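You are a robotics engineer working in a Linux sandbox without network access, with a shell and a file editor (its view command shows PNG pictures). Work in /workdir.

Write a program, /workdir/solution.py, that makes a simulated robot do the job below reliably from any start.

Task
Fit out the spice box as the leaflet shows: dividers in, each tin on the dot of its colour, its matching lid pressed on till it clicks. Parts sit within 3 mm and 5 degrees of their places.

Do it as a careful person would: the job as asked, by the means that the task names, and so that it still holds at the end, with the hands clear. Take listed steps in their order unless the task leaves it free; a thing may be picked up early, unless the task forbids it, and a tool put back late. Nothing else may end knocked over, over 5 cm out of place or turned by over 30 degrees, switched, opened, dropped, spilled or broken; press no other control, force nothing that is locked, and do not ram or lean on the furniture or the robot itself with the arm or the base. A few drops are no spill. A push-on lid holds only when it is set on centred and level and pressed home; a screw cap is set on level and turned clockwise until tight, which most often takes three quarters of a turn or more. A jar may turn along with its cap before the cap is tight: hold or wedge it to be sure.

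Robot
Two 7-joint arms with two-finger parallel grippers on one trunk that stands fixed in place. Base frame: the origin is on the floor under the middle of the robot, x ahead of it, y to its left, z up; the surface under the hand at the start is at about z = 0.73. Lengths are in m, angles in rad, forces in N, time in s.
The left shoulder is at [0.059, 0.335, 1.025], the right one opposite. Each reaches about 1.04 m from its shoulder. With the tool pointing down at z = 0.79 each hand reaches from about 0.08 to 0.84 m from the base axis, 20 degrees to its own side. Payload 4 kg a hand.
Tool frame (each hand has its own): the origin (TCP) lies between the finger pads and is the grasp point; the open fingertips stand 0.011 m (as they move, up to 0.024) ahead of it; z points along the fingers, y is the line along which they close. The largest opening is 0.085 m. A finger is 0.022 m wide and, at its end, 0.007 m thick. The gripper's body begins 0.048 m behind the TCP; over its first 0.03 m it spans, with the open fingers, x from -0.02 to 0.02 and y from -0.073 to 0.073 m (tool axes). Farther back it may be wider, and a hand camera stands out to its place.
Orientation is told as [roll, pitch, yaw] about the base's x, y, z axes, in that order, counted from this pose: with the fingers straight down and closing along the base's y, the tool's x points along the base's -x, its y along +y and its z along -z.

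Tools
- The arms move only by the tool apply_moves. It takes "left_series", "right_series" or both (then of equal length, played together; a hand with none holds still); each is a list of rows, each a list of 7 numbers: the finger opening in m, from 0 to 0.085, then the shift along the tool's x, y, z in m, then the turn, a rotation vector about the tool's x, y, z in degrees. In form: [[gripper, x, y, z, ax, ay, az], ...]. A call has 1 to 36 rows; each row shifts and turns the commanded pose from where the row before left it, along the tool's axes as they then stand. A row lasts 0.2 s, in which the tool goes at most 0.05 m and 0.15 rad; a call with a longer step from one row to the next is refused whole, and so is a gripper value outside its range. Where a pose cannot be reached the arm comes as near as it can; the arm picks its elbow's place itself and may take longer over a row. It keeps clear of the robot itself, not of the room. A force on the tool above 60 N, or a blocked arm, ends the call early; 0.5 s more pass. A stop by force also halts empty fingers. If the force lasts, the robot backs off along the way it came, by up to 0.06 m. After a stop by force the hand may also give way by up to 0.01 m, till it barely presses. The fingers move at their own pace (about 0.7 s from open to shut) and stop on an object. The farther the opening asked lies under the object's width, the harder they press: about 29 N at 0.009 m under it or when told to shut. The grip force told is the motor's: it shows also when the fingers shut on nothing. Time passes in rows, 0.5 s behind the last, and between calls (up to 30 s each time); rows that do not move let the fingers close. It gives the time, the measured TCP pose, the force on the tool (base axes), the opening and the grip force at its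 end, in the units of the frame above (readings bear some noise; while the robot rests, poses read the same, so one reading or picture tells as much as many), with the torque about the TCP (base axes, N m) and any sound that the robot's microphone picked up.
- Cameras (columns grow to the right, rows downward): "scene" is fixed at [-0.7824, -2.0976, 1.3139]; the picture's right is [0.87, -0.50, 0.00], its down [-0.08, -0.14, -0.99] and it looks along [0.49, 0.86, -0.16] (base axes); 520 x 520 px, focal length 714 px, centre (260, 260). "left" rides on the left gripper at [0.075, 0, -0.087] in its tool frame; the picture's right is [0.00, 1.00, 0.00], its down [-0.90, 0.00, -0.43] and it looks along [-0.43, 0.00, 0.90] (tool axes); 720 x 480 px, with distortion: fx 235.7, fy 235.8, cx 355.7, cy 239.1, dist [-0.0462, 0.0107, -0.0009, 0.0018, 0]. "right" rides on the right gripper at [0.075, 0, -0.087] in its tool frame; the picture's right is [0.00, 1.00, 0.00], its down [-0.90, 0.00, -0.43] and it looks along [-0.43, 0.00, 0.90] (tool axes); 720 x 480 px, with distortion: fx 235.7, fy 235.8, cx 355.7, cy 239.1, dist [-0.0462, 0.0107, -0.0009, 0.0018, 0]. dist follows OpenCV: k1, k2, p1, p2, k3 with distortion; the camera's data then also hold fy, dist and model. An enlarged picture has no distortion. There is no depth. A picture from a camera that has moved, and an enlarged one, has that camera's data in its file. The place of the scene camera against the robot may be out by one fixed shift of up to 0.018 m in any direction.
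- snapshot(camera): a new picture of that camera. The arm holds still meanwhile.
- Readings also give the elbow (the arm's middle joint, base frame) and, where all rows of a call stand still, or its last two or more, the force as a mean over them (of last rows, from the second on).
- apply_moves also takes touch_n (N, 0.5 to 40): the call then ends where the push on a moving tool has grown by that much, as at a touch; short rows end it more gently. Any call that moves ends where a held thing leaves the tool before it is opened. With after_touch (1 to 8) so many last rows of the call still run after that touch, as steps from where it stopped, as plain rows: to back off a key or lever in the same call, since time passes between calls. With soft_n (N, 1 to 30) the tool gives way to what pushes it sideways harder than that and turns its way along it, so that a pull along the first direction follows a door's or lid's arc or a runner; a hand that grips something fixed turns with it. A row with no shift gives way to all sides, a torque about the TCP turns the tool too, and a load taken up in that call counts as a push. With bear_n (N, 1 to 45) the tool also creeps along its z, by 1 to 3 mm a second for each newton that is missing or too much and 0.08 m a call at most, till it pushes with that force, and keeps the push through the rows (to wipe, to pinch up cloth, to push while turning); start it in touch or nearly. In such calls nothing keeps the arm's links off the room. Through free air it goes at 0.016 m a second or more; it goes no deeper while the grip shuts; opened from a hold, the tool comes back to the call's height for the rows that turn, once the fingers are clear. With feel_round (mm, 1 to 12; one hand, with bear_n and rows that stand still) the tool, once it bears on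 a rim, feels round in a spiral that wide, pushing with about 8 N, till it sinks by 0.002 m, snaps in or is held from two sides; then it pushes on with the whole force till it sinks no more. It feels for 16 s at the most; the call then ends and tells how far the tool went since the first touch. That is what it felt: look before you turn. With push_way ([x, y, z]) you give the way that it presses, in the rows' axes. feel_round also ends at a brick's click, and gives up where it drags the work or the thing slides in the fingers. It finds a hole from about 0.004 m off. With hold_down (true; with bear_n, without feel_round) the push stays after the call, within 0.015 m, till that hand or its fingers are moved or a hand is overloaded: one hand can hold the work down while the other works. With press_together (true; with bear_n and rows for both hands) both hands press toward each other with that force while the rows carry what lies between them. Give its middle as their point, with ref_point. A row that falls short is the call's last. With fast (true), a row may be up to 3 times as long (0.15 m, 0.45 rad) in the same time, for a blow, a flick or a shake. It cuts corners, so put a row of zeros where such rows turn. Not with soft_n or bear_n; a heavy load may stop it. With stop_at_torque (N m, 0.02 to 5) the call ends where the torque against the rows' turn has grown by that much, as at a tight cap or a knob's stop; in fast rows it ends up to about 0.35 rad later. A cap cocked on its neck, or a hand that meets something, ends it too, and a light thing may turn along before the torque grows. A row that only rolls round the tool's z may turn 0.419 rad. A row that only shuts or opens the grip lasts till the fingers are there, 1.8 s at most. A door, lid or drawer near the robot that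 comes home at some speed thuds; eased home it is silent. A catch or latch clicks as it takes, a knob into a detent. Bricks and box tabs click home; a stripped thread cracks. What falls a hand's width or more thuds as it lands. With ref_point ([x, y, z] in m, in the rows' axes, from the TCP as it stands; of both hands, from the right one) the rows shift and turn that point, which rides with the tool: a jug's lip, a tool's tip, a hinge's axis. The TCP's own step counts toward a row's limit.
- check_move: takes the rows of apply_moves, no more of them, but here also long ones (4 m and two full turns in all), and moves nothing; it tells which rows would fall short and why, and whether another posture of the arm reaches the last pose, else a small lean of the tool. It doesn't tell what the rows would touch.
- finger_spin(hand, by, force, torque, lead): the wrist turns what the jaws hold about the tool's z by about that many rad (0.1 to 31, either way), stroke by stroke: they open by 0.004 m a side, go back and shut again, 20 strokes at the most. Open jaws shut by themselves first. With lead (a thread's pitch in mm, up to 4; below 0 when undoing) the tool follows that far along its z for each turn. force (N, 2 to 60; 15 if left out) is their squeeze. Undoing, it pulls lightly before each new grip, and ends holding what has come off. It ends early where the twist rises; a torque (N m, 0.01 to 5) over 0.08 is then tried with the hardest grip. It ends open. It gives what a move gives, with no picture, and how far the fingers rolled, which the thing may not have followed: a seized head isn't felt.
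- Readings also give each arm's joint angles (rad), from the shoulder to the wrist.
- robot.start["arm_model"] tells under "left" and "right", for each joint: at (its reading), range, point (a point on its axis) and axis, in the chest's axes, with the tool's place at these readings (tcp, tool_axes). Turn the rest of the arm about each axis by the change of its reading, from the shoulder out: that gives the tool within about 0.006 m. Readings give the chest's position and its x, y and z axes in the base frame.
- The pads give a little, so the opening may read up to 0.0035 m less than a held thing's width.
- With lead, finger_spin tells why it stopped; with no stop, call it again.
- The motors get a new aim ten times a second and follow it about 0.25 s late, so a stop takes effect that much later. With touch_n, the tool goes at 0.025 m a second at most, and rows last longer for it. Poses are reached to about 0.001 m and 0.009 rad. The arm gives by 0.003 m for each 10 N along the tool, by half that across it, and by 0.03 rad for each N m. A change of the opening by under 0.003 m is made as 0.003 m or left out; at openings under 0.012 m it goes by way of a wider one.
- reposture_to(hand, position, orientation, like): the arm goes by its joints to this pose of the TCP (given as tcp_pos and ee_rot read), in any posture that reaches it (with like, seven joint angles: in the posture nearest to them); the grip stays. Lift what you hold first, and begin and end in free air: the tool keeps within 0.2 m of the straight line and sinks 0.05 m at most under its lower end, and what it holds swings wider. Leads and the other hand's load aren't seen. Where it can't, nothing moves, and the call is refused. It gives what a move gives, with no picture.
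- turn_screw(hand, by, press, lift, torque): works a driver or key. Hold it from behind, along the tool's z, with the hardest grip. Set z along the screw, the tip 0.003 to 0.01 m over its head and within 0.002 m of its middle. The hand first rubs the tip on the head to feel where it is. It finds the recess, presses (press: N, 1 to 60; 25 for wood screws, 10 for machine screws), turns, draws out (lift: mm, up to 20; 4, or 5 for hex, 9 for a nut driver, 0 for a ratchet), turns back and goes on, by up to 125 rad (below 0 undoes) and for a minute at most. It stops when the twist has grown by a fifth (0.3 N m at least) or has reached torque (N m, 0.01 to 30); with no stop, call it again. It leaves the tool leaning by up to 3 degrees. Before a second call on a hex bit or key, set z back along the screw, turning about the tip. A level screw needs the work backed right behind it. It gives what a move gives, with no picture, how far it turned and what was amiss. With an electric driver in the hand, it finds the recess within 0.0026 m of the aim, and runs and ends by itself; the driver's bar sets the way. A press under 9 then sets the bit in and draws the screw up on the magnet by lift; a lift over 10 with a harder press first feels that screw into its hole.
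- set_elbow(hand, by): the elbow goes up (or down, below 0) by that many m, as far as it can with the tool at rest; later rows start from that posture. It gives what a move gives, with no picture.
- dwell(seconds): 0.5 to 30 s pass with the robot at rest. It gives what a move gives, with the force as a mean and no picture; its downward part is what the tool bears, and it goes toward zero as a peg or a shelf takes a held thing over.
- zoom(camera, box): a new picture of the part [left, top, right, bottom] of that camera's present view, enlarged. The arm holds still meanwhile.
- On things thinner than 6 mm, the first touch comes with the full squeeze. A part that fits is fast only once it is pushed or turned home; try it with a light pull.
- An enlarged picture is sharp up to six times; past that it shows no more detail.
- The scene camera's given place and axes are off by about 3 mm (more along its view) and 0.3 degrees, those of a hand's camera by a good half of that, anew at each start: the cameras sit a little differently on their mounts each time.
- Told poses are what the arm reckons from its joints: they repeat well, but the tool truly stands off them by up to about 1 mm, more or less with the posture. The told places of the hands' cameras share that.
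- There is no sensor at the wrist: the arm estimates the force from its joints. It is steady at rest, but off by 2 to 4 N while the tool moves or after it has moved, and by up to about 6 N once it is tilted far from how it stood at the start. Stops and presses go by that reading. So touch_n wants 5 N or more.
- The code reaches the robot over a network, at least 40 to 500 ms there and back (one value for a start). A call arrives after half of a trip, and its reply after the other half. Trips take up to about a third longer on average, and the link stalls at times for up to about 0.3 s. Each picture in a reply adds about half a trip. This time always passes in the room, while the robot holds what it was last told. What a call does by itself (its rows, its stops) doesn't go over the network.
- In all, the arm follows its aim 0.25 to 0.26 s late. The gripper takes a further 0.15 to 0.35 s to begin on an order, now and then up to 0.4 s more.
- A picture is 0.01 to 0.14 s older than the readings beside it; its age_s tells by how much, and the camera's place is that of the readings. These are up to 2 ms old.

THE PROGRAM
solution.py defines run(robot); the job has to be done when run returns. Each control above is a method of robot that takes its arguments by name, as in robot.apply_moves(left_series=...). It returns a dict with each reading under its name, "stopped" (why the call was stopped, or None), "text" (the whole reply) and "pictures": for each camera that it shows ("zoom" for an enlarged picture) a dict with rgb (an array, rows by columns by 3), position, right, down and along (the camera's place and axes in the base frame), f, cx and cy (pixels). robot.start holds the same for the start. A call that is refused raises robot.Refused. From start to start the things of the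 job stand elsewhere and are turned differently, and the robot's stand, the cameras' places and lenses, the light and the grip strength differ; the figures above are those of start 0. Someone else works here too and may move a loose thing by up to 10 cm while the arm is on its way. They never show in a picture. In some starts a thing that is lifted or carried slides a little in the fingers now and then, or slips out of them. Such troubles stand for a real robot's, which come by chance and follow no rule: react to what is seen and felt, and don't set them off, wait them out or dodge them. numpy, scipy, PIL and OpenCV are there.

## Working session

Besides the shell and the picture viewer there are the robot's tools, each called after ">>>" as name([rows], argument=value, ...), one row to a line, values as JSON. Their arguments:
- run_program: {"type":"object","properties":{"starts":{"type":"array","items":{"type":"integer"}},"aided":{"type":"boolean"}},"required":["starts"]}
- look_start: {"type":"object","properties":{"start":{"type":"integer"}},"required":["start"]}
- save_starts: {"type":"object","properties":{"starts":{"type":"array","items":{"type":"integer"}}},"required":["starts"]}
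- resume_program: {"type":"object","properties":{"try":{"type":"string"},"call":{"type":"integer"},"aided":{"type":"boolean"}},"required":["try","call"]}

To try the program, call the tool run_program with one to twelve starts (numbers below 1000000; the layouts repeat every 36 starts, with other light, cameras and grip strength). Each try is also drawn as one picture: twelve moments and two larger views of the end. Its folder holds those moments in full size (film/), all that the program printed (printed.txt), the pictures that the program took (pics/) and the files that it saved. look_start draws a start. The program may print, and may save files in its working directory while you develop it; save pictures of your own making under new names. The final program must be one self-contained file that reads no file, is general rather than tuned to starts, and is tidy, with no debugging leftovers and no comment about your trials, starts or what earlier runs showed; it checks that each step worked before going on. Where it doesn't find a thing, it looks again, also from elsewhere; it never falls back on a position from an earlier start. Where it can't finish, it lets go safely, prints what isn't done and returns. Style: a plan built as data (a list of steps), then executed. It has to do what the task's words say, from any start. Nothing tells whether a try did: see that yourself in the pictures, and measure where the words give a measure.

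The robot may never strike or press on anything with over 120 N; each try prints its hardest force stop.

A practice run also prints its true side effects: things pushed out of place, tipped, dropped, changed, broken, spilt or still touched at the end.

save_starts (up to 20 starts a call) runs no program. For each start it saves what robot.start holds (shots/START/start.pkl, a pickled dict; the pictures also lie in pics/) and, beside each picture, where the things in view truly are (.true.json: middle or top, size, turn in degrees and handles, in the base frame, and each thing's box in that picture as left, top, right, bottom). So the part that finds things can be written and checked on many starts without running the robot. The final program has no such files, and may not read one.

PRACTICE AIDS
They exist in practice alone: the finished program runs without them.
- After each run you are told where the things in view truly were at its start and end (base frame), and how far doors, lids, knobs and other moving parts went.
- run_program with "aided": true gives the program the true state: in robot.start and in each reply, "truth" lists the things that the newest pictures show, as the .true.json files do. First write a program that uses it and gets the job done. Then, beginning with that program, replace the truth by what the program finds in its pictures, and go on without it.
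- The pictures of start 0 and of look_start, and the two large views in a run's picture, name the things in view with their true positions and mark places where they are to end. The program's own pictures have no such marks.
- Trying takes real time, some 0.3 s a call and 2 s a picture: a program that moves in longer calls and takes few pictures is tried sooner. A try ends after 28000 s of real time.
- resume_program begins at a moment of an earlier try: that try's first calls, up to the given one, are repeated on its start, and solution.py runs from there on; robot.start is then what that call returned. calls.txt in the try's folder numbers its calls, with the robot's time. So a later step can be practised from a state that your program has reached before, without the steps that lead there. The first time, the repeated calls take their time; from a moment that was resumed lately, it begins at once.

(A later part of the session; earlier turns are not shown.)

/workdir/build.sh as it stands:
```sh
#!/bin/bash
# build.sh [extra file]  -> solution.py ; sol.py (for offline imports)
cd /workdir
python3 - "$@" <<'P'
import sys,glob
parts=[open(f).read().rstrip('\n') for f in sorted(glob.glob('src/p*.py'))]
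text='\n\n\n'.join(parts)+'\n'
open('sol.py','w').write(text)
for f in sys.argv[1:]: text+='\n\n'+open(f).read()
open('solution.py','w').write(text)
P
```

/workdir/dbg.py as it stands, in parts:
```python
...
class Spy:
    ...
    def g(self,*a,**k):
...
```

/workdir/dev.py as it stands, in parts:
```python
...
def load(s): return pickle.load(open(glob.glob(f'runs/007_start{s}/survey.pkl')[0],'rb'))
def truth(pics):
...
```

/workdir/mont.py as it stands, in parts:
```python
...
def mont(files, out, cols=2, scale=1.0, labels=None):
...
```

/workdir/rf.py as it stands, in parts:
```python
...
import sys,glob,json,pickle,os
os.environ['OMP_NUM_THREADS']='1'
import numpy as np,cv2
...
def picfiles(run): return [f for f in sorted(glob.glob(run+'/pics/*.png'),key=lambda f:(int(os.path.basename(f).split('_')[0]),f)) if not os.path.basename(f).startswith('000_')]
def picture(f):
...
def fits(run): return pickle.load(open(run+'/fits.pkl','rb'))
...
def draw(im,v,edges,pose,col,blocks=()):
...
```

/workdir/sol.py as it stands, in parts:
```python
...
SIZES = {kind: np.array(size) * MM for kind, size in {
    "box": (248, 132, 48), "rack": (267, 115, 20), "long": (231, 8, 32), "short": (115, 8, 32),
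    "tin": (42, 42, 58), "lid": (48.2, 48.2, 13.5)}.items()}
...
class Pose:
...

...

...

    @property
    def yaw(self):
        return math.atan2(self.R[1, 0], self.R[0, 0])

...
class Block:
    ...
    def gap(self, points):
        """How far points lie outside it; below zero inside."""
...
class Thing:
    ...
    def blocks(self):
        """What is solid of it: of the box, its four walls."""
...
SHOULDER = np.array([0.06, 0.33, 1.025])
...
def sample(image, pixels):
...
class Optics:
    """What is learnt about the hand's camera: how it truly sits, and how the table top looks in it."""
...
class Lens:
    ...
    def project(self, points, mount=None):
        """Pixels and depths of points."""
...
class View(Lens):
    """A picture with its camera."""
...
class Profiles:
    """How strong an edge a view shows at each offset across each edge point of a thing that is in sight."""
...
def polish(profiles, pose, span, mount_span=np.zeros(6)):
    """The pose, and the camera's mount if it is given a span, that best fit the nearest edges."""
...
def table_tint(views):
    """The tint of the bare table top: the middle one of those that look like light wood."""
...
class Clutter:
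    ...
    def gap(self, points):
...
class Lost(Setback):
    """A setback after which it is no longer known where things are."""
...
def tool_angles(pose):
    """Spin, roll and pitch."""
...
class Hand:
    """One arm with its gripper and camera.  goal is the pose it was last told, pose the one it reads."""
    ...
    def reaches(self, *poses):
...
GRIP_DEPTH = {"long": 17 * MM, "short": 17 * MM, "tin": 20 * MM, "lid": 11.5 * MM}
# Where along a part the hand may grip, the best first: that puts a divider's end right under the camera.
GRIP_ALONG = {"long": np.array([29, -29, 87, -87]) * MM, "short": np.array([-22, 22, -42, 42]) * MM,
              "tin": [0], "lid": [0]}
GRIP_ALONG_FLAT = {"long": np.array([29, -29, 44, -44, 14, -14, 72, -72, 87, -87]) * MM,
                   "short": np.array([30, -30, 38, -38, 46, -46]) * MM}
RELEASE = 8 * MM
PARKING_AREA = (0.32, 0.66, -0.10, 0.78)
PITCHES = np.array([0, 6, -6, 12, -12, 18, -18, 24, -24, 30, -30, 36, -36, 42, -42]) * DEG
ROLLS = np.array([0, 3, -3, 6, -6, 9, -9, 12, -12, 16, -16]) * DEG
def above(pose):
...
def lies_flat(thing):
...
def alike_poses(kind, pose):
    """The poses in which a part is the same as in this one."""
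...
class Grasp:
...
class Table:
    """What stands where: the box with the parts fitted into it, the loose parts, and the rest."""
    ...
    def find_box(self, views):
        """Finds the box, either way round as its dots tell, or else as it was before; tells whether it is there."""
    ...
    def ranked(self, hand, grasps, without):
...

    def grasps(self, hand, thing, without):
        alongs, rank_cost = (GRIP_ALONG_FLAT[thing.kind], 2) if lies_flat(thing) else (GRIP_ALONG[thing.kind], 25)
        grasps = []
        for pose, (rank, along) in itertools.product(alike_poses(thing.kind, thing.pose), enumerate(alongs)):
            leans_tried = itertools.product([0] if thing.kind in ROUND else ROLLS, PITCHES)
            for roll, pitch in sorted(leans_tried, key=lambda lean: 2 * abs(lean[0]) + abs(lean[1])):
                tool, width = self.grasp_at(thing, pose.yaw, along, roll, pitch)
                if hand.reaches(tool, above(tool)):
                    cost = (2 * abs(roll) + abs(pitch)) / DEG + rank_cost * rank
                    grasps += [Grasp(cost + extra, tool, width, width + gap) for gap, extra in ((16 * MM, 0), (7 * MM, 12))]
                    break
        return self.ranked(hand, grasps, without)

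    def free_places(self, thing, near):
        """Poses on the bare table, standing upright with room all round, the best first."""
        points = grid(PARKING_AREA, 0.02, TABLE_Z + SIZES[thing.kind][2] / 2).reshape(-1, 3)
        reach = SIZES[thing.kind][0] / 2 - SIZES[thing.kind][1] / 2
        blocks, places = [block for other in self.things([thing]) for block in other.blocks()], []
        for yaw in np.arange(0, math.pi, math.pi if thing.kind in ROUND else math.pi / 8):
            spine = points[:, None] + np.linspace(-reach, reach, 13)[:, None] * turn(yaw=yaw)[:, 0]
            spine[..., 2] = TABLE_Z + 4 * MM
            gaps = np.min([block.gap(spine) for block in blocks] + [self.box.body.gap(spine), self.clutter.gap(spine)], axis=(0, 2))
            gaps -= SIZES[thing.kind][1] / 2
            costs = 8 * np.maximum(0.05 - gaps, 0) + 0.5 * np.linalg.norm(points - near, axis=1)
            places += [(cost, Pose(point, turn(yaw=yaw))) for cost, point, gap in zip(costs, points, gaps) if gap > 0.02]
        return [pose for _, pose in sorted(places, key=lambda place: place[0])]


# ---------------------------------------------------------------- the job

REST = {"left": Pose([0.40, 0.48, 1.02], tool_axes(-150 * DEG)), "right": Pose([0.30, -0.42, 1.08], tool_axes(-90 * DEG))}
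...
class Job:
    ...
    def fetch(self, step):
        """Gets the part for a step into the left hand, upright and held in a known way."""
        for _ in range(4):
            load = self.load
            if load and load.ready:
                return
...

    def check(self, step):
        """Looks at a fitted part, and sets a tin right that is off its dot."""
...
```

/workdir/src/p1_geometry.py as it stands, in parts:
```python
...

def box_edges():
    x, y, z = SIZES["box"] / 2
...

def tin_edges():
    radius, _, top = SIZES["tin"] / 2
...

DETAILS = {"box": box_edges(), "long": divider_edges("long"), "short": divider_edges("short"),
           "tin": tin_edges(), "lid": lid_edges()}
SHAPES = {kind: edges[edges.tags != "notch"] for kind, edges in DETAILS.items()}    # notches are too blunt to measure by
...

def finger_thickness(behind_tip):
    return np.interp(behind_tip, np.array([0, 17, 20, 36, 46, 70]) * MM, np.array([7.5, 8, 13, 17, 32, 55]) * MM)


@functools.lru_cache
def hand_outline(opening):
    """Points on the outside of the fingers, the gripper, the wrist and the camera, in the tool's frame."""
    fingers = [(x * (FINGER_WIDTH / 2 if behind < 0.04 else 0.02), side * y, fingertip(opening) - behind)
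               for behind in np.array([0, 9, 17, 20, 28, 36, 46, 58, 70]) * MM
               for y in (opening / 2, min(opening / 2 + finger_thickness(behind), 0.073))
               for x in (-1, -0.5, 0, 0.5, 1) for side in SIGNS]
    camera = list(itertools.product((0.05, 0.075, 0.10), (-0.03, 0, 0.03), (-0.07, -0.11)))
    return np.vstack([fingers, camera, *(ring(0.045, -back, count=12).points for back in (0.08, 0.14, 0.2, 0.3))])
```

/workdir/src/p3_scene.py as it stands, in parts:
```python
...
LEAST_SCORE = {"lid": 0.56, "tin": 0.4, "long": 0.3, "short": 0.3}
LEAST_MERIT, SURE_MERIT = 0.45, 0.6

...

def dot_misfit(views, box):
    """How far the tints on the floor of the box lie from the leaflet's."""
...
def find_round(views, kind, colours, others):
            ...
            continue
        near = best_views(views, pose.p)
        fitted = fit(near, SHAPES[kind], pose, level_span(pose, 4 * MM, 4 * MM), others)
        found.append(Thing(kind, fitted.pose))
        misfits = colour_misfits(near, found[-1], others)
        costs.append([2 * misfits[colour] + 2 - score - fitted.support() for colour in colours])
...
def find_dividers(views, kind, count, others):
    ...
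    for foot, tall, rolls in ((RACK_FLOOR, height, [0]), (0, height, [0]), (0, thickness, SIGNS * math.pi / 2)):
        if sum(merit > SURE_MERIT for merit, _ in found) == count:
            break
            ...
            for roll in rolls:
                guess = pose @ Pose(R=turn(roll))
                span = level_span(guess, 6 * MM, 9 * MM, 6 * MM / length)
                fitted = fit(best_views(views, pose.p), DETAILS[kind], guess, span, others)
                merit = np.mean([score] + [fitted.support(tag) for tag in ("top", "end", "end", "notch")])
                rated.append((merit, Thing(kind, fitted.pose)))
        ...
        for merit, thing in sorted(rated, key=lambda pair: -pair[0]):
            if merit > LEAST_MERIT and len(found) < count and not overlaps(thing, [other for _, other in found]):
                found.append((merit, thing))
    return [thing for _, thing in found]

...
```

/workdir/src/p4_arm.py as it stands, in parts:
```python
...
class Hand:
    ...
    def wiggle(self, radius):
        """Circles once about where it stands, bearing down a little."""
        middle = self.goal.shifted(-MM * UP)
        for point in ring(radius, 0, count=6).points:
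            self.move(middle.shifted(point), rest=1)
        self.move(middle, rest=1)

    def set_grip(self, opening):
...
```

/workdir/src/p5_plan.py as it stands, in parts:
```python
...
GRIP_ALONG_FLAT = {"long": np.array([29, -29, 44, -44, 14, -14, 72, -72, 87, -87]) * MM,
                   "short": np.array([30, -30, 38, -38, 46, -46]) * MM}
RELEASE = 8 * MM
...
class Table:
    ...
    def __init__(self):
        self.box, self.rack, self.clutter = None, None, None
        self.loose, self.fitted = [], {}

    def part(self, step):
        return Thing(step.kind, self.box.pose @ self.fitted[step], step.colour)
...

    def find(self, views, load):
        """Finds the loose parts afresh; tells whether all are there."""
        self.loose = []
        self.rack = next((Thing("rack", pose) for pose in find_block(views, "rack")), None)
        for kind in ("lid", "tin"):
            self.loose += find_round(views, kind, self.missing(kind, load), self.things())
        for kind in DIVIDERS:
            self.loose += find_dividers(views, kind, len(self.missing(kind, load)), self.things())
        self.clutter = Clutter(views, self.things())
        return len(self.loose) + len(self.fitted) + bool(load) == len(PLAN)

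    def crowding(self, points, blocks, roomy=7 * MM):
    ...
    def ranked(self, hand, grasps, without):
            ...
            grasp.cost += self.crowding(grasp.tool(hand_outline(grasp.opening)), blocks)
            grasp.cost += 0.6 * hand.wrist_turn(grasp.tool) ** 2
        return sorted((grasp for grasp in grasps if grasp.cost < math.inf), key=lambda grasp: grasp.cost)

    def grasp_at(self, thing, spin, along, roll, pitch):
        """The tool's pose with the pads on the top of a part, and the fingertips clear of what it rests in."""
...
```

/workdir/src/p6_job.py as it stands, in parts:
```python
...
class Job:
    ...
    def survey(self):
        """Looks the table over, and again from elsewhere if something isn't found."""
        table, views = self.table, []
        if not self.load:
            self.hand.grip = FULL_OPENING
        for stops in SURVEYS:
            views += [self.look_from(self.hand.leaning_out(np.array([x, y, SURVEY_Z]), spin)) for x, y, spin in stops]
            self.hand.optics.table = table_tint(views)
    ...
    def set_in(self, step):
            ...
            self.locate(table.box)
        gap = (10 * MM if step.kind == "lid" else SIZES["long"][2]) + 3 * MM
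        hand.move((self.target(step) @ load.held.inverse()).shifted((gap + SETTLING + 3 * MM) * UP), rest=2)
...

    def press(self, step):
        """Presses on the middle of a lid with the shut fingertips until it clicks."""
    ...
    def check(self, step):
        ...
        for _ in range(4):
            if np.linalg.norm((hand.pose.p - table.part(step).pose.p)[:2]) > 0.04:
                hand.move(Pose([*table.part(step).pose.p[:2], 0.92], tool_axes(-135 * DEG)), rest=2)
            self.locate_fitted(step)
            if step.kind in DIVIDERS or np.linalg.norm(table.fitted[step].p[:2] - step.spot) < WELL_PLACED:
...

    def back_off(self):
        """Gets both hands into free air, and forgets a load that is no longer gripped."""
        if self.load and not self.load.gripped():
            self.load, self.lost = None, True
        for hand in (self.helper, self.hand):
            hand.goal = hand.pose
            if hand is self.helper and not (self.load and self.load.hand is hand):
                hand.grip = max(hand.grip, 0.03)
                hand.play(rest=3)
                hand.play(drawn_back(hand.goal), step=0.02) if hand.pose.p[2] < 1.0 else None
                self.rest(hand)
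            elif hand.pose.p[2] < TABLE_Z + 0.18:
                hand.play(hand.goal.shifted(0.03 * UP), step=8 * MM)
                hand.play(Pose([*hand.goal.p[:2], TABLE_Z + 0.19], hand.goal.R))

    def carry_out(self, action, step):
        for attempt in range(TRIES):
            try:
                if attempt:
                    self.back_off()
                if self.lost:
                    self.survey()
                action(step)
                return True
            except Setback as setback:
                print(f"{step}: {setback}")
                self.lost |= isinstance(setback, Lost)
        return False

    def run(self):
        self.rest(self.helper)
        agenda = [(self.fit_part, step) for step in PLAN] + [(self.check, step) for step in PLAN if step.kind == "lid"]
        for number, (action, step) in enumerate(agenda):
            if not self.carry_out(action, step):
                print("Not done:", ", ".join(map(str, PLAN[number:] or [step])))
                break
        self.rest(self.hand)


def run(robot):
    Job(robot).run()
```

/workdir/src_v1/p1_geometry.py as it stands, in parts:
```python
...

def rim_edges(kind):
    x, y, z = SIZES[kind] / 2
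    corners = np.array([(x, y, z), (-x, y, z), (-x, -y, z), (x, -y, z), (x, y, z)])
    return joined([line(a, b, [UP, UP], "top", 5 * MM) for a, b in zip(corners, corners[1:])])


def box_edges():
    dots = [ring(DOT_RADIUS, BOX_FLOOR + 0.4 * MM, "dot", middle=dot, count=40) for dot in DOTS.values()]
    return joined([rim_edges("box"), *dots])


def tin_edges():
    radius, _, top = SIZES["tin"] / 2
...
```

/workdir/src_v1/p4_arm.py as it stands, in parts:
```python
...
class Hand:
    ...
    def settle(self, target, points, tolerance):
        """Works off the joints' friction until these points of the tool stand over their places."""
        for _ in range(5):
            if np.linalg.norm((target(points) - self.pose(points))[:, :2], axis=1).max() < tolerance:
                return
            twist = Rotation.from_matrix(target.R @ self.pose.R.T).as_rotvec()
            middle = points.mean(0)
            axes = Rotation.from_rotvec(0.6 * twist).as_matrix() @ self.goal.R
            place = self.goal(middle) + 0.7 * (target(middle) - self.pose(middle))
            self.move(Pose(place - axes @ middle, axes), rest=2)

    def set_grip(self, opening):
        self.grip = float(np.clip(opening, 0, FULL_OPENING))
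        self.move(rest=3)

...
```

```bash
cd /workdir && cat > ed.py <<'E'
def sub(f,a,b):
    f='/workdir/'+({'1':'src/p1_geometry.py','2':'src/p2_vision.py','3':'src/p3_scene.py','4':'src/p4_arm.py','5':'src/p5_plan.py','6':'src/p6_job.py'}.get(str(f),f))
    s=open(f).read(); assert s.count(a)==1,(f,a,s.count(a)); open(f,'w').write(s.replace(a,b))
def between(f,a,z,b):
    f='/workdir/'+({'1':'src/p1_geometry.py','2':'src/p2_vision.py','3':'src/p3_scene.py','4':'src/p4_arm.py','5':'src/p5_plan.py','6':'src/p6_job.py'}.get(str(f),f))
    s=open(f).read(); assert s.count(a)==1,(f,a,s.count(a)); i=s.index(a); j=s.index(z,i) if z else len(s); open(f,'w').write(s[:i]+b+s[j:])
E
python3 - <<'E'
from ed import *
between(1,'def box_edges():','def tin_edges','''def rim_edges(kind):
    x, y, z = SIZES[kind] / 2
    corners = np.array([(x, y, z), (-x, y, z), (-x, -y, z), (x, -y, z), (x, y, z)])
    return joined([line(a, b, [UP, UP], tag, 5 * MM) for a, b, tag in zip(corners, corners[1:], ("top", "end") * 2)])


def box_edges():
    dots = [ring(DOT_RADIUS, BOX_FLOOR + 0.4 * MM, "dot", middle=dot, count=40) for dot in DOTS.values()]
    return joined([rim_edges("box"), *dots])


''')
sub(1,'''DETAILS = {"box": box_edges(), "long": divider_edges("long"), "short": divider_edges("short"),
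           "tin": tin_edges(), "lid": lid_edges()}''','''DETAILS = {"box": box_edges(), "rack": rim_edges("rack"), "long": divider_edges("long"),
           "short": divider_edges("short"), "tin": tin_edges(), "lid": lid_edges()}''')
between(1,'def finger_thickness',None,'''def finger_thickness(behind_tip):
    return np.interp(behind_tip, np.array([6, 6.5, 15, 36, 46, 70]) * MM, np.array([7.5, 11, 13.5, 17, 32, 55]) * MM)


@functools.lru_cache
def hand_outline(opening):
    """Points on the outside of the pads, the fingers, the camera and the wrist, in the tool's frame."""
    pads = [(x * FINGER_WIDTH / 2, side * (opening / 2 + y), fingertip(opening) - behind)
            for behind in np.arange(0, 37, 9) * MM for y in (0, finger_thickness(0))
            for x in (-1, -0.5, 0, 0.5, 1) for side in SIGNS]
    fingers = [(x * (7 * MM if behind < 0.035 else 0.02), side * min(opening / 2 + finger_thickness(behind), 0.073),
                fingertip(opening) - behind)
               for behind in np.array([6.5, 11, 15, 21, 28, 36, 46, 58, 70]) * MM for x in (-1, 0, 1) for side in SIGNS]
    camera = list(itertools.product((0.05, 0.075, 0.10), (-0.03, 0, 0.03), (-0.07, -0.11)))
    wrist = [ring(0.045, -back, count=12).points for back in (0.08, 0.14, 0.2, 0.3)]
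    return np.vstack([pads, fingers, camera, *wrist])
''')
sub(3,'LEAST_MERIT, SURE_MERIT = 0.45, 0.6','LEAST_MERIT = 0.54')
sub(3,'if sum(merit > SURE_MERIT for merit, _ in found) == count:','if len(found) == count:')
sub(3,'''not overlaps(thing, [other for _, other in found]):
                found.append((merit, thing))
    return [thing for _, thing in found]''','''not overlaps(thing, found):
                found.append(thing)
    return found''')
sub(3,'''def dot_misfit(''','''def refined(views, kind, pose, others=()):
    """The fit, in the nearest views, of a thing that rests on something level at about this pose."""
    shift = 6 * MM if kind not in ROUND else 4 * MM
    span = level_span(pose, shift, 1.5 * shift if kind in DIVIDERS else shift, 0 if kind in ROUND else shift / SIZES[kind][0])
    return fit(best_views(views, pose.p), DETAILS[kind], pose, span, others)


def dot_misfit(''')
sub(3,'''        near = best_views(views, pose.p)
        fitted = fit(near, SHAPES[kind], pose, level_span(pose, 4 * MM, 4 * MM), others)
        found.append(Thing(kind, fitted.pose))
        misfits = colour_misfits(near, found[-1], others)''','''        fitted = refined(views, kind, pose, others)
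        found.append(Thing(kind, fitted.pose))
        misfits = colour_misfits(best_views(views, pose.p), found[-1], others)''')
sub(3,'''                guess = pose @ Pose(R=turn(roll))
                span = level_span(guess, 6 * MM, 9 * MM, 6 * MM / length)
                fitted = fit(best_views(views, pose.p), DETAILS[kind], guess, span, others)
''','''                fitted = refined(views, kind, pose @ Pose(R=turn(roll)), others)
''')
sub(5,'''"short": np.array([30, -30, 38, -38, 46, -46]) * MM}''','''"short": np.array([30, -30, 38, -38, 46, -46, 52, -52]) * MM}''')
sub(5,'''        self.loose, self.fitted = [], {}
''','''        self.loose, self.fitted = [], {}
        self.snags = []                             # poses of the tool at which something went wrong
''')
sub(5,'''    def find(self, views, load):
        """Finds the loose parts afresh; tells whether all are there."""
        self.loose = []
        self.rack = next((Thing("rack", pose) for pose in find_block(views, "rack")), None)
''','''    def find(self, views, load):
        """Finds the loose parts afresh; tells whether all are there.  The next one may have fallen into its place."""
        self.loose = []
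        self.box.pose = refined(views, "box", self.box.pose, self.things()).pose
        self.rack = next((Thing("rack", refined(views, "rack", pose).pose) for pose in find_block(views, "rack")), None)
        for step in [step for step in PLAN if step not in self.fitted and not load][:1]:
            found = refined(views, step.kind, self.box.pose @ step.home, self.things())
            DEBUG.append(("inplace", found.pose.p, found.support(), found.support("top"), found.support("end")))
            if found.sure():
                self.fitted[step] = self.box.pose.inverse() @ found.pose
''')
sub(5,'''            grasp.cost += 0.6 * hand.wrist_turn(grasp.tool) ** 2
''','''            grasp.cost += 0.6 * hand.wrist_turn(grasp.tool) ** 2
            grasp.cost += 10 * sum(np.linalg.norm((snag.p - grasp.tool.p)[:2]) < 7 * MM
                                   and abs(wrap(snag.yaw - grasp.tool.yaw)) < 25 * DEG for snag in self.snags)
''')
sub(4,'''        """Circles once about where it stands, bearing down a little."""
        middle = self.goal.shifted(-MM * UP)
        for point in ring(radius, 0, count=6).points:
            self.move(middle.shifted(point), rest=1)
        self.move(middle, rest=1)
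''','''        """Circles once about where it stands, sinking a little as it goes."""
        middle = self.goal
        for point, depth in zip([*ring(radius, 0, count=6).points, np.zeros(3)], np.linspace(0.7, 2.8, 7) * MM):
            self.move(middle.shifted(point - depth * UP), rest=1)
''')
between(6,'''        gap = (10 * MM if''','''    def press(''','''        mouth = (10 * MM if step.kind == "lid" else SIZES["long"][2]) * UP      # how far above its place it enters
        hand.move((self.target(step) @ load.held.inverse()).shifted(mouth + (SETTLING + 6 * MM) * UP), rest=2)
        view = self.check_load()
        if step.kind in DIVIDERS:
            shown = fit([view], SHAPES[step.kind], load.body().pose, (1.5 * MM, MM, MM, 0, 0, 0.4 * DEG))
            offset = load.body().pose.inverse() @ shown.pose
            load.held = load.held @ Pose(offset.p * [1, 1, 0], offset.R)
            view.load = load.body()
            self.locate(table.box, shift=2 * MM, view=view)
        target = self.target(step)
        tool = target @ load.held.inverse()
        entry = tool.shifted(mouth)
        if step.kind in DIVIDERS:
            hand.settle(entry, load.foot(), 0)
            hand.lower(entry.p[2] - 1.5 * MM, step=2 * MM)
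            hand.wiggle(1.5 * MM)
        else:
            hand.settle(entry.shifted(3 * MM * UP), load.foot(), 0.45 * MM)
        for radius in (2.5 * MM, 4 * MM, 0):
            if hand.lower(tool.p[2] - 4 * MM, step=2.5 * MM) < 4 * MM + SEATED and load.gripped():
                table.fitted[step] = table.box.pose.inverse() @ target
                return self.let_go(load)
            if not radius or hand.pose.p[2] < entry.p[2] - 6 * MM:
                break
            hand.wiggle(radius)
        load.ready = False
        raise Setback(f"the {step} does not go into its place")

''')
sub(6,'''            if np.linalg.norm((hand.pose.p - table.part(step).pose.p)[:2]) > 0.04:
                hand.move(Pose([*table.part(step).pose.p[:2], 0.92], tool_axes(-135 * DEG)), rest=2)
''','''            spot = table.part(step).pose.p[:2]
            if np.linalg.norm(hand.pose.p[:2] - spot) > 0.04:
                spin = (-135, -190, -100, -225)[len(table.snags) % 4] * DEG
                hand.move(*hand.way_to(Pose([*spot, TABLE_Z + 0.19], tool_axes(spin))), rest=2)
''')
between(6,'    def back_off(self):','def run(robot)','''    def back_off(self):
        """Gets both hands into free air, and forgets a load that is no longer gripped."""
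        helper, holder = self.helper, self.load and self.load.hand
        if holder is not helper and np.linalg.norm(helper.pose.p - REST["right"].p) > 0.02:
            helper.set_grip(0.03)
            helper.move(drawn_back(helper.goal), step=0.02)
            self.rest(helper)
        for hand in (helper, self.hand):
            if hand.pose.p[2] < TABLE_Z + 0.18:
                hand.play(hand.goal.shifted(0.03 * UP), step=8 * MM)
                hand.play(Pose([*hand.goal.p[:2], TABLE_Z + 0.19], hand.goal.R))
        if holder:
            holder.play(rest=3)
            if not self.load.gripped():
                self.load, self.lost = None, True
                self.rest(helper)

    def carry_out(self, action, step):
        for attempt in range(TRIES):
            try:
                if attempt:
                    self.back_off()
                if self.lost:
                    self.survey()
                action(step)
                return True
            except Setback as setback:
                print(f"{step}: {setback}")
                self.table.snags.append(self.hand.goal)
                self.lost |= isinstance(setback, Lost)
        return False

    def withdraw(self):
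        """Puts down what is still held, and takes the hands clear."""
        for action in (self.back_off, lambda: self.load and self.park(), lambda: self.rest(self.hand)):
            try:
                action()
            except Setback as setback:
                print(setback)

    def run(self):
        agenda = [(self.fit_part, step) for step in PLAN] + [(self.check, step) for step in PLAN if step.kind == "lid"]
        for number, (action, step) in enumerate(agenda):
            if not self.carry_out(action, step):
                print("Not done:", ", ".join(map(str, PLAN[number:] or [step])))
                break
        self.withdraw()


''')
sub(6,'''        table, views = self.table, []
        if not self.load:
''','''        table, views = self.table, []
        if not self.load or self.load.hand is self.hand:
            self.rest(self.helper)
        if not self.load:
''')
E
./build.sh dbg.py; cat t9.py | head -40
```

```text
import sys,time,pickle
import sol
from sol import *
from dev import load,truth
np.set_printoptions(precision=2,suppress=True,linewidth=170)
V='-v' in sys.argv
for s in map(int,[a for a in sys.argv[1:] if a!='-v']):
    pics=load(s); o=Optics(); views=[View(p,0.085,o) for p in pics]; o.table=table_tint(views)
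    T=truth(pics)
    def name(p,kind):
        d=[(np.linalg.norm(np.array(t['centre'])-p),t['name']) for t in T if kind in t['name']]
        m=min(d); return f'{m[1].split()[0]}:{m[0]*1000:.0f}' if m[0]<0.012 else f'({p[0]:.3f},{p[1]:.3f},{p[2]:.3f})'
    t0=time.time(); sol.DEBUG.clear()
    box=find_box(views); tb=[t for t in T if 'box' in t['name']][0]
    
    for reach in (3*MM,1.5*MM,.7*MM):
        pr=[Profiles(v,SHAPES['box'],box.pose,reach,box.blocks()) for v in best_views(views,box.pose.p,6)]
        box.pose,o.mount=polish([p for p in pr if len(p.pixels)>3],box.pose,level_span(box.pose,3*MM,3*MM,DEG),np.r_[[.3*MM,.3*MM,.3*MM],[.05*DEG]*3])
    things=[box,Thing('rack',find_block(views,'rack')[0])]
    things+=find_round(views,'lid',list(DOTS),things)
    things+=find_round(views,'tin',list(DOTS),things)
    things+=find_dividers(views,'long',1,things)
    things+=find_dividers(views,'short',3,things)
    t1=time.time(); cl=Clutter(views,things); tc=time.time()-t1
    H=(cl.room<0).sum(2); im=cv2.applyColorMap((H*10).astype(np.uint8),cv2.COLORMAP_JET); im[H==0]=255; im[cl.unseen]=128
    im=cv2.resize(im,None,fx=3,fy=3,interpolation=0)
    for t in things:
        c=(t.body.corners()[:,:2]-cl.AREA[::2])/cl.CELL*3+1; cv2.polylines(im,[cv2.convexHull(c[:,::-1].astype(np.int32))],True,(0,0,0))
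    cv2.imwrite(f'view/cl{s}.png',im[::-1,::-1]); pickle.dump((things,cl),open(f'view/scene{s}.pkl','wb'))
    print('== start',s,f'{time.time()-t0:.0f}s+{tc:.0f} box yaw err {wrap(box.pose.yaw-tb["yaw"]*DEG)/DEG:.1f}',len(things),' '.join(f'{t.colour[:3]}{t.kind[0]}={name(t.pose.p,t.kind) if t.kind!="rack" else t.pose.p}' for t in things))
    pickle.dump((T,sol.DEBUG),open(f'view/dbg{s}.pkl','wb'))
    if V:
        for d in sol.DEBUG: print('  ',d[0],name(d[1],d[0]),*[np.array(x) if isinstance(x,list) else np.round(x,2) for x in d[2:]])
```

```bash
cd /workdir && cat > t9.py <<'E'
import sys,time,pickle,os
os.environ['OMP_NUM_THREADS']='1'
import sol
from sol import *
from dev import load,truth
np.set_printoptions(precision=2,suppress=True,linewidth=170)
for s in map(int,sys.argv[1:]):
    pics=load(s); o=Optics(); views=[View(p,0.085,o) for p in pics]; o.table=table_tint(views)
    T=truth(pics); t0=time.time(); sol.DEBUG.clear()
    tb=Table(); assert tb.find_box(views); box=tb.box
    for reach in (3*MM,1.5*MM,.7*MM):
        pr=[Profiles(v,SHAPES['box'],box.pose,reach,box.blocks()) for v in best_views(views,box.pose.p,6)]
        box.pose,o.mount=polish([p for p in pr if len(p.pixels)>3],box.pose,level_span(box.pose,3*MM,3*MM,DEG),np.r_[[.3*MM,.3*MM,.3*MM],[.05*DEG]*3])
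    ok=tb.find(views,None)
    err=[min([np.linalg.norm(np.array(t['centre'])-x.pose.p) for t in T if x.kind in t['name'] and x.colour in t['name']]+[9]) for x in tb.loose]
    h=Hand.__new__(Hand); h.shoulder=SHOULDER; h.mirror=1
    gr=[tb.grasps(h,x,[x]) for x in tb.loose]
    print(s,ok,len(tb.loose),len(tb.fitted),f'{time.time()-t0:.0f}s maxerr {max(e for e in err if e<9)*1000:.1f} rack',tb.rack.pose.p*1000,f'{tb.rack.pose.yaw/DEG:.1f}',[np.hstack(d[2:]) for d in sol.DEBUG if d[0]=='inplace'],'hard:',[(str(x),round(g[0].cost) if g else None) for x,g in zip(tb.loose,gr) if not g or g[0].cost>25],flush=True)
E
ls -d runs/007_* | tr '\n' ' '; (python3 t9.py 0 1 2 3 7 11 > /tmp/a.txt 2>&1 & python3 t9.py 13 16 18 22 25 35 > /tmp/b.txt 2>&1; wait); cat /tmp/a.txt /tmp/b.txt | cut -c1-260
```

```text
runs/007_start0 runs/007_start1 runs/007_start11 runs/007_start13 runs/007_start16 runs/007_start18 runs/007_start2 runs/007_start22 runs/007_start25 runs/007_start3 runs/007_start35 runs/007_start7 0 True 20 0 18s maxerr 2.7 rack [710.08 310.34 740.  ] 87.6 [array([0.16, 0.14, 0.64])] hard: []
1 True 20 0 17s maxerr 4.5 rack [716.72 298.5  740.  ] 90.1 [array([0.18, 0.14, 0.76])] hard: []
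2 True 20 0 17s maxerr 1.9 rack [712.07 347.   740.  ] 91.0 [array([0.16, 0.2 , 0.64])] hard: [('short divider', 30)]
3 True 20 0 18s maxerr 3.1 rack [718.8 302.1 740. ] 89.9 [array([0.19, 0.14, 0.71])] hard: [('short divider', 37)]
7 True 20 0 17s maxerr 4.3 rack [812.16 303.72 740.  ] 90.0 [array([0.14, 0.17, 0.43])] hard: [('long divider', 30), ('short divider', 30)]
11 True 20 0 19s maxerr 4.2 rack [717.7  296.88 740.  ] 89.9 [array([0.19, 0.27, 0.5 ])] hard: [('short divider', 42), ('short divider', 37)]
13 True 20 0 22s maxerr 1.5 rack [720.41 349.96 740.  ] 90.0 [array([0.2 , 0.24, 0.76])] hard: []
16 True 20 0 17s maxerr 2.9 rack [760.77 312.92 740.  ] 92.6 [array([0.15, 0.19, 0.64])] hard: [('yellow lid', 30), ('short divider', 27)]
18 True 20 0 26s maxerr 2.7 rack [768.07 400.18 740.  ] 89.9 [array([0.17, 0.14, 0.47])] hard: [('long divider', None), ('short divider', 31)]
22 True 20 0 15s maxerr 2.0 rack [768.33 306.21 740.  ] 90.0 [array([0.17, 0.12, 0.55])] hard: [('short divider', 29), ('short divider', 62)]
25 True 20 0 17s maxerr 2.7 rack [766.27 351.56 740.  ] 90.0 [array([0.21, 0.18, 0.41])] hard: [('white tin', 30), ('short divider', 69)]
35 True 20 0 17s maxerr 3.4 rack [720.62 303.43 740.  ] 90.1 [array([0.2 , 0.21, 0.65])] hard: [('short divider', 37)]
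```

```bash
cd /workdir && python3 - <<'E'
import sol
from rf import *
from dev import load,truth
ims=[]
for s in (7,11):
    pics=load(s); T=truth(pics); print([ {k:t[k] for k in ('centre','size','yaw')} for t in T if 'holder' in t['name']])
    o=Optics(); views=[View(p,0.085,o) for p in pics]; o.table=table_tint(views)
    c=find_block(views,'rack'); print([x.p*1000 for x in c]); r=refined(views,'rack',c[0]); print(r.pose.p*1000,r.support('top'),r.support('end'))
    v=best_views(views,c[0].p)[0]; im=v.data['rgb'][...,::-1].copy(); draw(im,v,SHAPES['rack'],r.pose,(0,255,0)); ims.append(im)
mont(ims,'view/a.png',2,1.0,['7','11'])
import pickle
T=pickle.load(open('runs/020_start11/truth.pkl','rb'))
print({str({k:t[k] for k in ('centre','size','yaw')}) for _,L in T for t in L if 'holder' in t['name']})
E
```

```text
[]
[array([818., 302., 740.]), array([796., 304., 740.])]
[818.68 304.51 740.  ] 0.7752226340748062 0.39611365393890174
[]
[array([720., 298., 740.]), array([696., 298., 740.]), array([670., 300., 740.])]
[719.49 296.78 740.  ] 0.9591194968553459 0.5412872060709215
set()
```

View /workdir/view/a.png

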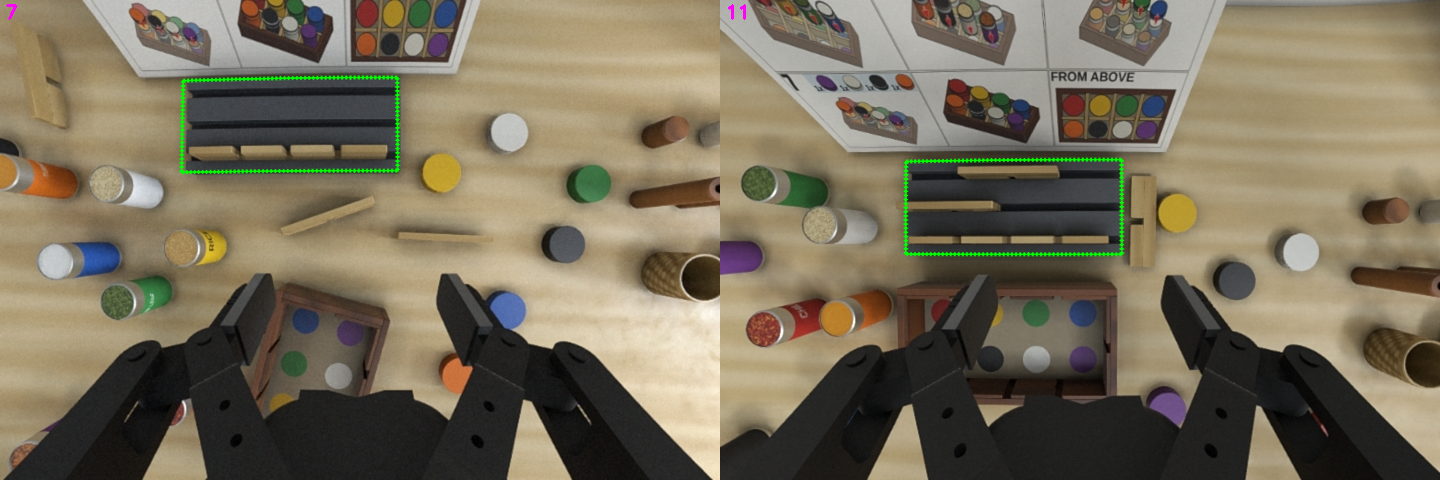

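```bash
cd /workdir && grep -l holder -r shots runs --include=*.json | head -3; python3 - <<'E'
import pickle,glob,json
S=set()
for f in glob.glob('runs/*/truth.pkl'):
    for _,L in pickle.load(open(f,'rb')):
        for t in L:
            if 'holder' in t['name']: S.add(str(t['size'])+str(t['centre'][2]))
for f in glob.glob('shots/*/pics/*.true.json')+glob.glob('runs/*/pics/*.true.json'):
    d=json.load(open(f))
    for t in (d if isinstance(d,list) else []):
        if 'holder' in t['name']: S.add(str(t['size'])+str(t['centre'][2]))
print(S)
E
```

```text
set()
```

```bash
cd /workdir && cat > t18.py <<'E'
from rf import *
ims=[]
for run,c in (('runs/019_start11',(720.3,299)),('runs/019_start5',(709,331)),('runs/019_start3',(720.5,299))):
    F=fits(run)[-1]; o=Optics(Pose(*F['mount']),F['table']); views=[View(picture(f),.085,o) for f in picfiles(run)[2:21]]
    P=Pose([c[0]*MM,c[1]*MM,TABLE_Z])
    row=[]
    for name,ax,sg,mid in (('x+',0,1,57.5),('x-',0,-1,57.5),('y+',1,1,133.5),('y-',1,-1,133.5)):
        offs=np.arange(-16,8,.5); zs=np.arange(-1,26,.5); S=np.zeros((len(zs),len(offs)))
        for i,z in enumerate(zs):
            for j,d in enumerate(offs):
                ts=np.linspace(-110,110,30) if ax==0 else np.r_[np.linspace(-30,-10,12),np.linspace(10,30,12)]
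                pts=np.zeros((len(ts),3)); pts[:,ax]=sg*(mid+d); pts[:,1-ax]=ts; pts[:,2]=z; pts=P(pts*MM)
                for v in best_views(views,pts.mean(0),8):
                    u=v.project(pts)[0]; g=np.hypot(*(sample(s,u)[:,0] for s in v.slopes))/sample(v.level,u); S[i,j]+=np.mean(g/(g+.05))
        i,j=np.unravel_index(S.argmax(),S.shape); print(run[-7:],name,mid+offs[j],zs[i],round(S.max(),2))
        row.append(cv2.resize(cv2.applyColorMap((S[::-1]/S.max()*255).astype(np.uint8),cv2.COLORMAP_JET),None,fx=5,fy=4,interpolation=0))
    ims.append(np.hstack(row))
cv2.imwrite('view/a.png',np.vstack(ims))
E
python3 t18.py
```

```text
start11 x+ 46.0 -1.0 3.23
start11 x- 41.5 14.5 4.4
start11 y+ 135.0 19.0 5.03
start11 y- 135.0 17.5 4.69
_start5 x+ 46.0 10.5 4.29
_start5 x- 57.0 18.5 4.72
_start5 y+ 135.5 17.5 5.15
_start5 y- 136.5 14.5 5.1
_start3 x+ 46.0 11.0 3.09
_start3 x- 56.0 -1.0 4.18
_start3 y+ 135.5 17.5 4.2
_start3 y- 135.5 17.0 4.12
```

```bash
cd /workdir && python3 - <<'E'
from ed import *
sub(1,'"rack": (267, 115, 20)','"rack": (271, 114, 18)')
E
./build.sh dbg.py; cat > t19.py <<'E'
from rf import *
import sol
for run in sys.argv[1:]:
    F=fits(run)[-1]; o=Optics(Pose(*F['mount']),F['table']); views=[View(picture(f),.085,o) for f in picfiles(run)[2:17]]
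    tb=Table(); tb.find_box(views); ok=tb.find(views,None)
    h=Hand.__new__(Hand); h.shoulder=SHOULDER; h.mirror=1
    gr=[tb.grasps(h,x,[x]) for x in tb.loose]
    print(run[-7:],ok,'box',tb.box.pose.p*1000,'rack',tb.rack.pose.p*1000,f'{tb.rack.pose.yaw/DEG:.1f}','hard:',[(str(x),(round(g[0].cost),g[0].tool.p*1000) if g else None) for x,g in zip(tb.loose,gr) if not g or g[0].cost>25],flush=True)
    pickle.dump((tb.things(),tb.clutter),open(f'view/tb{run.split("start")[1]}.pkl','wb'))
E
(python3 t19.py runs/019_start{3,7} > /tmp/a.txt 2>&1 & python3 t19.py runs/019_start{11,18} > /tmp/b.txt 2>&1; wait); cat /tmp/a.txt /tmp/b.txt | cut -c1-300
```

```text
_start3 True box [454.65 350.07 754.  ] rack [720.59 298.55 739.  ] 89.9 hard: [('short divider', (30, array([759.96, 276.92, 777.45])))]
_start7 True box [484.05 278.63 754.  ] rack [818.5  300.57 739.  ] 89.9 hard: [('short divider', (30, array([852.94, 622.31, 767.33])))]
start11 True box [560.15 298.79 754.  ] rack [719.32 298.8  739.  ] 90.1 hard: [('short divider', (26, array([759.32, 321.62, 777.45]))), ('short divider', (72, array([642.89, 131.07, 762.89])))]
start18 True box [613.4  405.46 754.  ] rack [770.99 402.82 739.  ] 89.9 hard: [('long divider', None), ('short divider', (31, array([743.49, 690.53, 767.33])))]
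```

```bash
cd /workdir && cat > t20.py <<'E'
from rf import *
for s in sys.argv[1:]:
    things,cl=pickle.load(open(f'view/tb{s}.pkl','rb')); tb=Table(); tb.box,tb.rack=things[:2]; tb.loose=things[2:]; tb.clutter=cl
    h=Hand.__new__(Hand); h.shoulder=SHOULDER; h.mirror=1
    x=[t for t in tb.loose if lies_flat(t)][0]; print(x,x.pose.p*1000,x.pose.yaw/DEG)
    G=[]; tb.ranked=lambda h,g,w:G.extend(g); tb.grasps(h,x,[x])
    for g in G[1::2]:
        pts=g.tool(hand_outline(g.opening)); gaps=sorted((min(b.gap(pts).min() for b in t.blocks())*1000,str(t)) for t in tb.things([x]))
        if gaps[0][0]>-2.5: print(round(g.cost),g.tool.p*1000,tool_angles(g.tool)/DEG,[(round(a,1),b) for a,b in gaps[:2]],round(cl.gap(pts).min()*1000),round(h.wrist_turn(g.tool)/DEG))
E
python3 t20.py 11 18
```

```text
short divider [702.65 134.98 734.  ] -1.4268749978690731
72 [661.31 131.94 760.87] [ -1.43  12.   -36.  ] [(np.float64(0.2), 'rack'), (np.float64(0.3), 'box')] 108 150
80 [642.89 131.07 762.89] [ -1.43  16.   -24.  ] [(np.float64(6.8), 'rack'), (np.float64(10.1), 'box')] 130 150
22 [656.67 136.12 755.37] [178.57   0.     0.  ] [(np.float64(-2.0), 'rack'), (np.float64(8.6), 'long divider')] 56 -17
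30 [752.59 133.73 756.39] [178.57   0.     6.  ] [(np.float64(-2.3), 'rack'), (np.float64(8.5), 'yellow lid')] 8 -15
26 [650.67 136.27 755.37] [178.57   0.     0.  ] [(np.float64(0.3), 'rack'), (np.float64(5.5), 'box')] 60 -17
long divider [697.72 317.   734.  ] 89.61142481275726
24 [697.23 245.   755.37] [89.61  0.    0.  ] [(np.float64(0.1), 'green lid'), (np.float64(11.5), 'rack')] 77 83
26 [697.23 245.   755.37] [-90.39   0.     0.  ] [(np.float64(0.1), 'green lid'), (np.float64(11.5), 'rack')] 77 -97
```

```bash
cd /workdir && python3 - <<'E'
from ed import *
between(5,'# Where along a part','RELEASE =','''# Where along a part the hand may grip, the best first: that puts a divider's end right under the camera.
GRIP_ALONG = {"long": (29, 87), "short": (-22, -42), "tin": (), "lid": ()}
GRIP_ALONG_FLAT = {"long": (29, 44, 14, 58, 72, 80, 87, 95, 104), "short": (30, 38, 46, 50, 54)}
GRIP_GAPS = {16 * MM: 0, 7 * MM: 12, 4 * MM: 26}    # how much wider than a part the fingers open, and what that costs
''')
between(5,'    def grasps(self, hand, thing, without):','    def free_places','''    def grasps(self, hand, thing, without):
        alongs, rank_cost = (GRIP_ALONG_FLAT[thing.kind], 1) if lies_flat(thing) else (GRIP_ALONG[thing.kind], 25)
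        alongs = np.outer(alongs, [MM, -MM]).ravel() if alongs else [0]
        rolls = ROLLS if thing.kind in DIVIDERS and not lies_flat(thing) else [0]
        leans_tried = sorted(itertools.product(rolls, PITCHES), key=lambda lean: 2 * abs(lean[0]) + abs(lean[1]))
        grasps = []
        for pose, (rank, along) in itertools.product(alike_poses(thing.kind, thing.pose), enumerate(alongs)):
            for roll, pitch in leans_tried:
                tool, width = self.grasp_at(thing, pose.yaw, along, roll, pitch)
                if hand.reaches(tool, above(tool)):
                    cost = (2 * abs(roll) + abs(pitch)) / DEG + rank_cost * rank
                    grasps += [Grasp(cost + extra, tool, width, width + gap) for gap, extra in GRIP_GAPS.items()]
                    break
        return self.ranked(hand, grasps, without)

    def next_to_take(self, hand, step):
        """The part for this step that is easiest to grip, or else a neighbour that is in its way."""
        def trouble(thing):
            return min((grasp.cost for grasp in self.grasps(hand, thing, [thing])), default=math.inf)

        parts = [thing for thing in self.loose if step.takes(thing)]
        if not parts:
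            raise Lost(f"the {step} is nowhere in sight")
        troubles = {part: trouble(part) for part in parts}
        part = min(parts, key=lambda part: troubles[part] + 50 * lies_flat(part))
        outline = part.pose(SHAPES[part.kind].points)
        neighbours = [thing for thing in self.loose if thing is not part and thing.body.gap(outline).min() < 0.03]
        return min(neighbours, key=trouble) if neighbours and troubles[part] > TOO_CROWDED else part

''')
sub(5,'RELEASE = 8 * MM\n','TOO_CROWDED = 70\nRELEASE = 8 * MM\n')
sub(5,'''    @property
    def tin(self):''','''    def takes(self, thing):
        return (thing.kind, thing.colour) == (self.kind, self.colour)

    @property
    def tin(self):''')
between(6,'''        for _ in range(4):
            load = self.load
''','''    def check(self''','''        for _ in range(5):
            load = self.load
            if load and load.ready and step.takes(load.thing):
                return
            if load and load.hand is self.hand and lies_flat(load.thing):
                self.hand_over()
            if self.load:
                self.park()
            self.take(self.table.next_to_take(self.hand, step))
        raise Setback(f"the {step} does not sit well in the fingers")

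''')
E
./build.sh dbg.py; cat > t20.py <<'E'
from rf import *
import time
for s in sys.argv[1:]:
    things,cl=pickle.load(open(f'view/tb{s}.pkl','rb')); tb=Table(); tb.box,tb.rack=things[:2]; tb.loose=things[2:]; tb.clutter=cl
    h=Hand.__new__(Hand); h.shoulder=SHOULDER; h.mirror=1
    x=[t for t in tb.loose if lies_flat(t)][0]; t0=time.time(); print(x,x.pose.p*1000,x.pose.yaw/DEG,tb.next_to_take(h,PLAN[0]),tb.next_to_take(h,PLAN[1]).pose.p,time.time()-t0)
    for g in tb.grasps(h,x,[x])[:4]:
        pts=g.tool(hand_outline(g.opening)); gaps=sorted((min(b.gap(pts).min() for b in t.blocks())*1000,str(t)) for t in tb.things([x]))
        print(round(g.cost),g.tool.p*1000,g.opening,tool_angles(g.tool)/DEG,[(float(round(a,1)),b) for a,b in gaps[:2]],round(h.wrist_turn(g.tool)/DEG))
E
python3 t20.py 11 18
```

```text
short divider [702.65 134.98 734.  ] -1.4268749978690731 long divider [0.72 0.37 0.75] 0.05725455284118652
24 [648.67 136.32 755.37] 0.048 [178.57   0.     0.  ] [(2.1, 'rack'), (3.4, 'box')] -17
36 [648.67 136.32 755.37] 0.039 [178.57   0.     0.  ] [(2.2, 'rack'), (3.6, 'box')] -17
48 [648.67 136.32 755.37] 0.036000000000000004 [178.57   0.     0.  ] [(2.8, 'rack'), (3.6, 'box')] -17
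49 [652.67 136.22 755.37] 0.036000000000000004 [178.57   0.     0.  ] [(1.8, 'rack'), (7.6, 'box')] -17
long divider [697.72 317.   734.  ] 89.61142481275726 green lid [0.49 0.4  0.75] 0.1330111026763916
```

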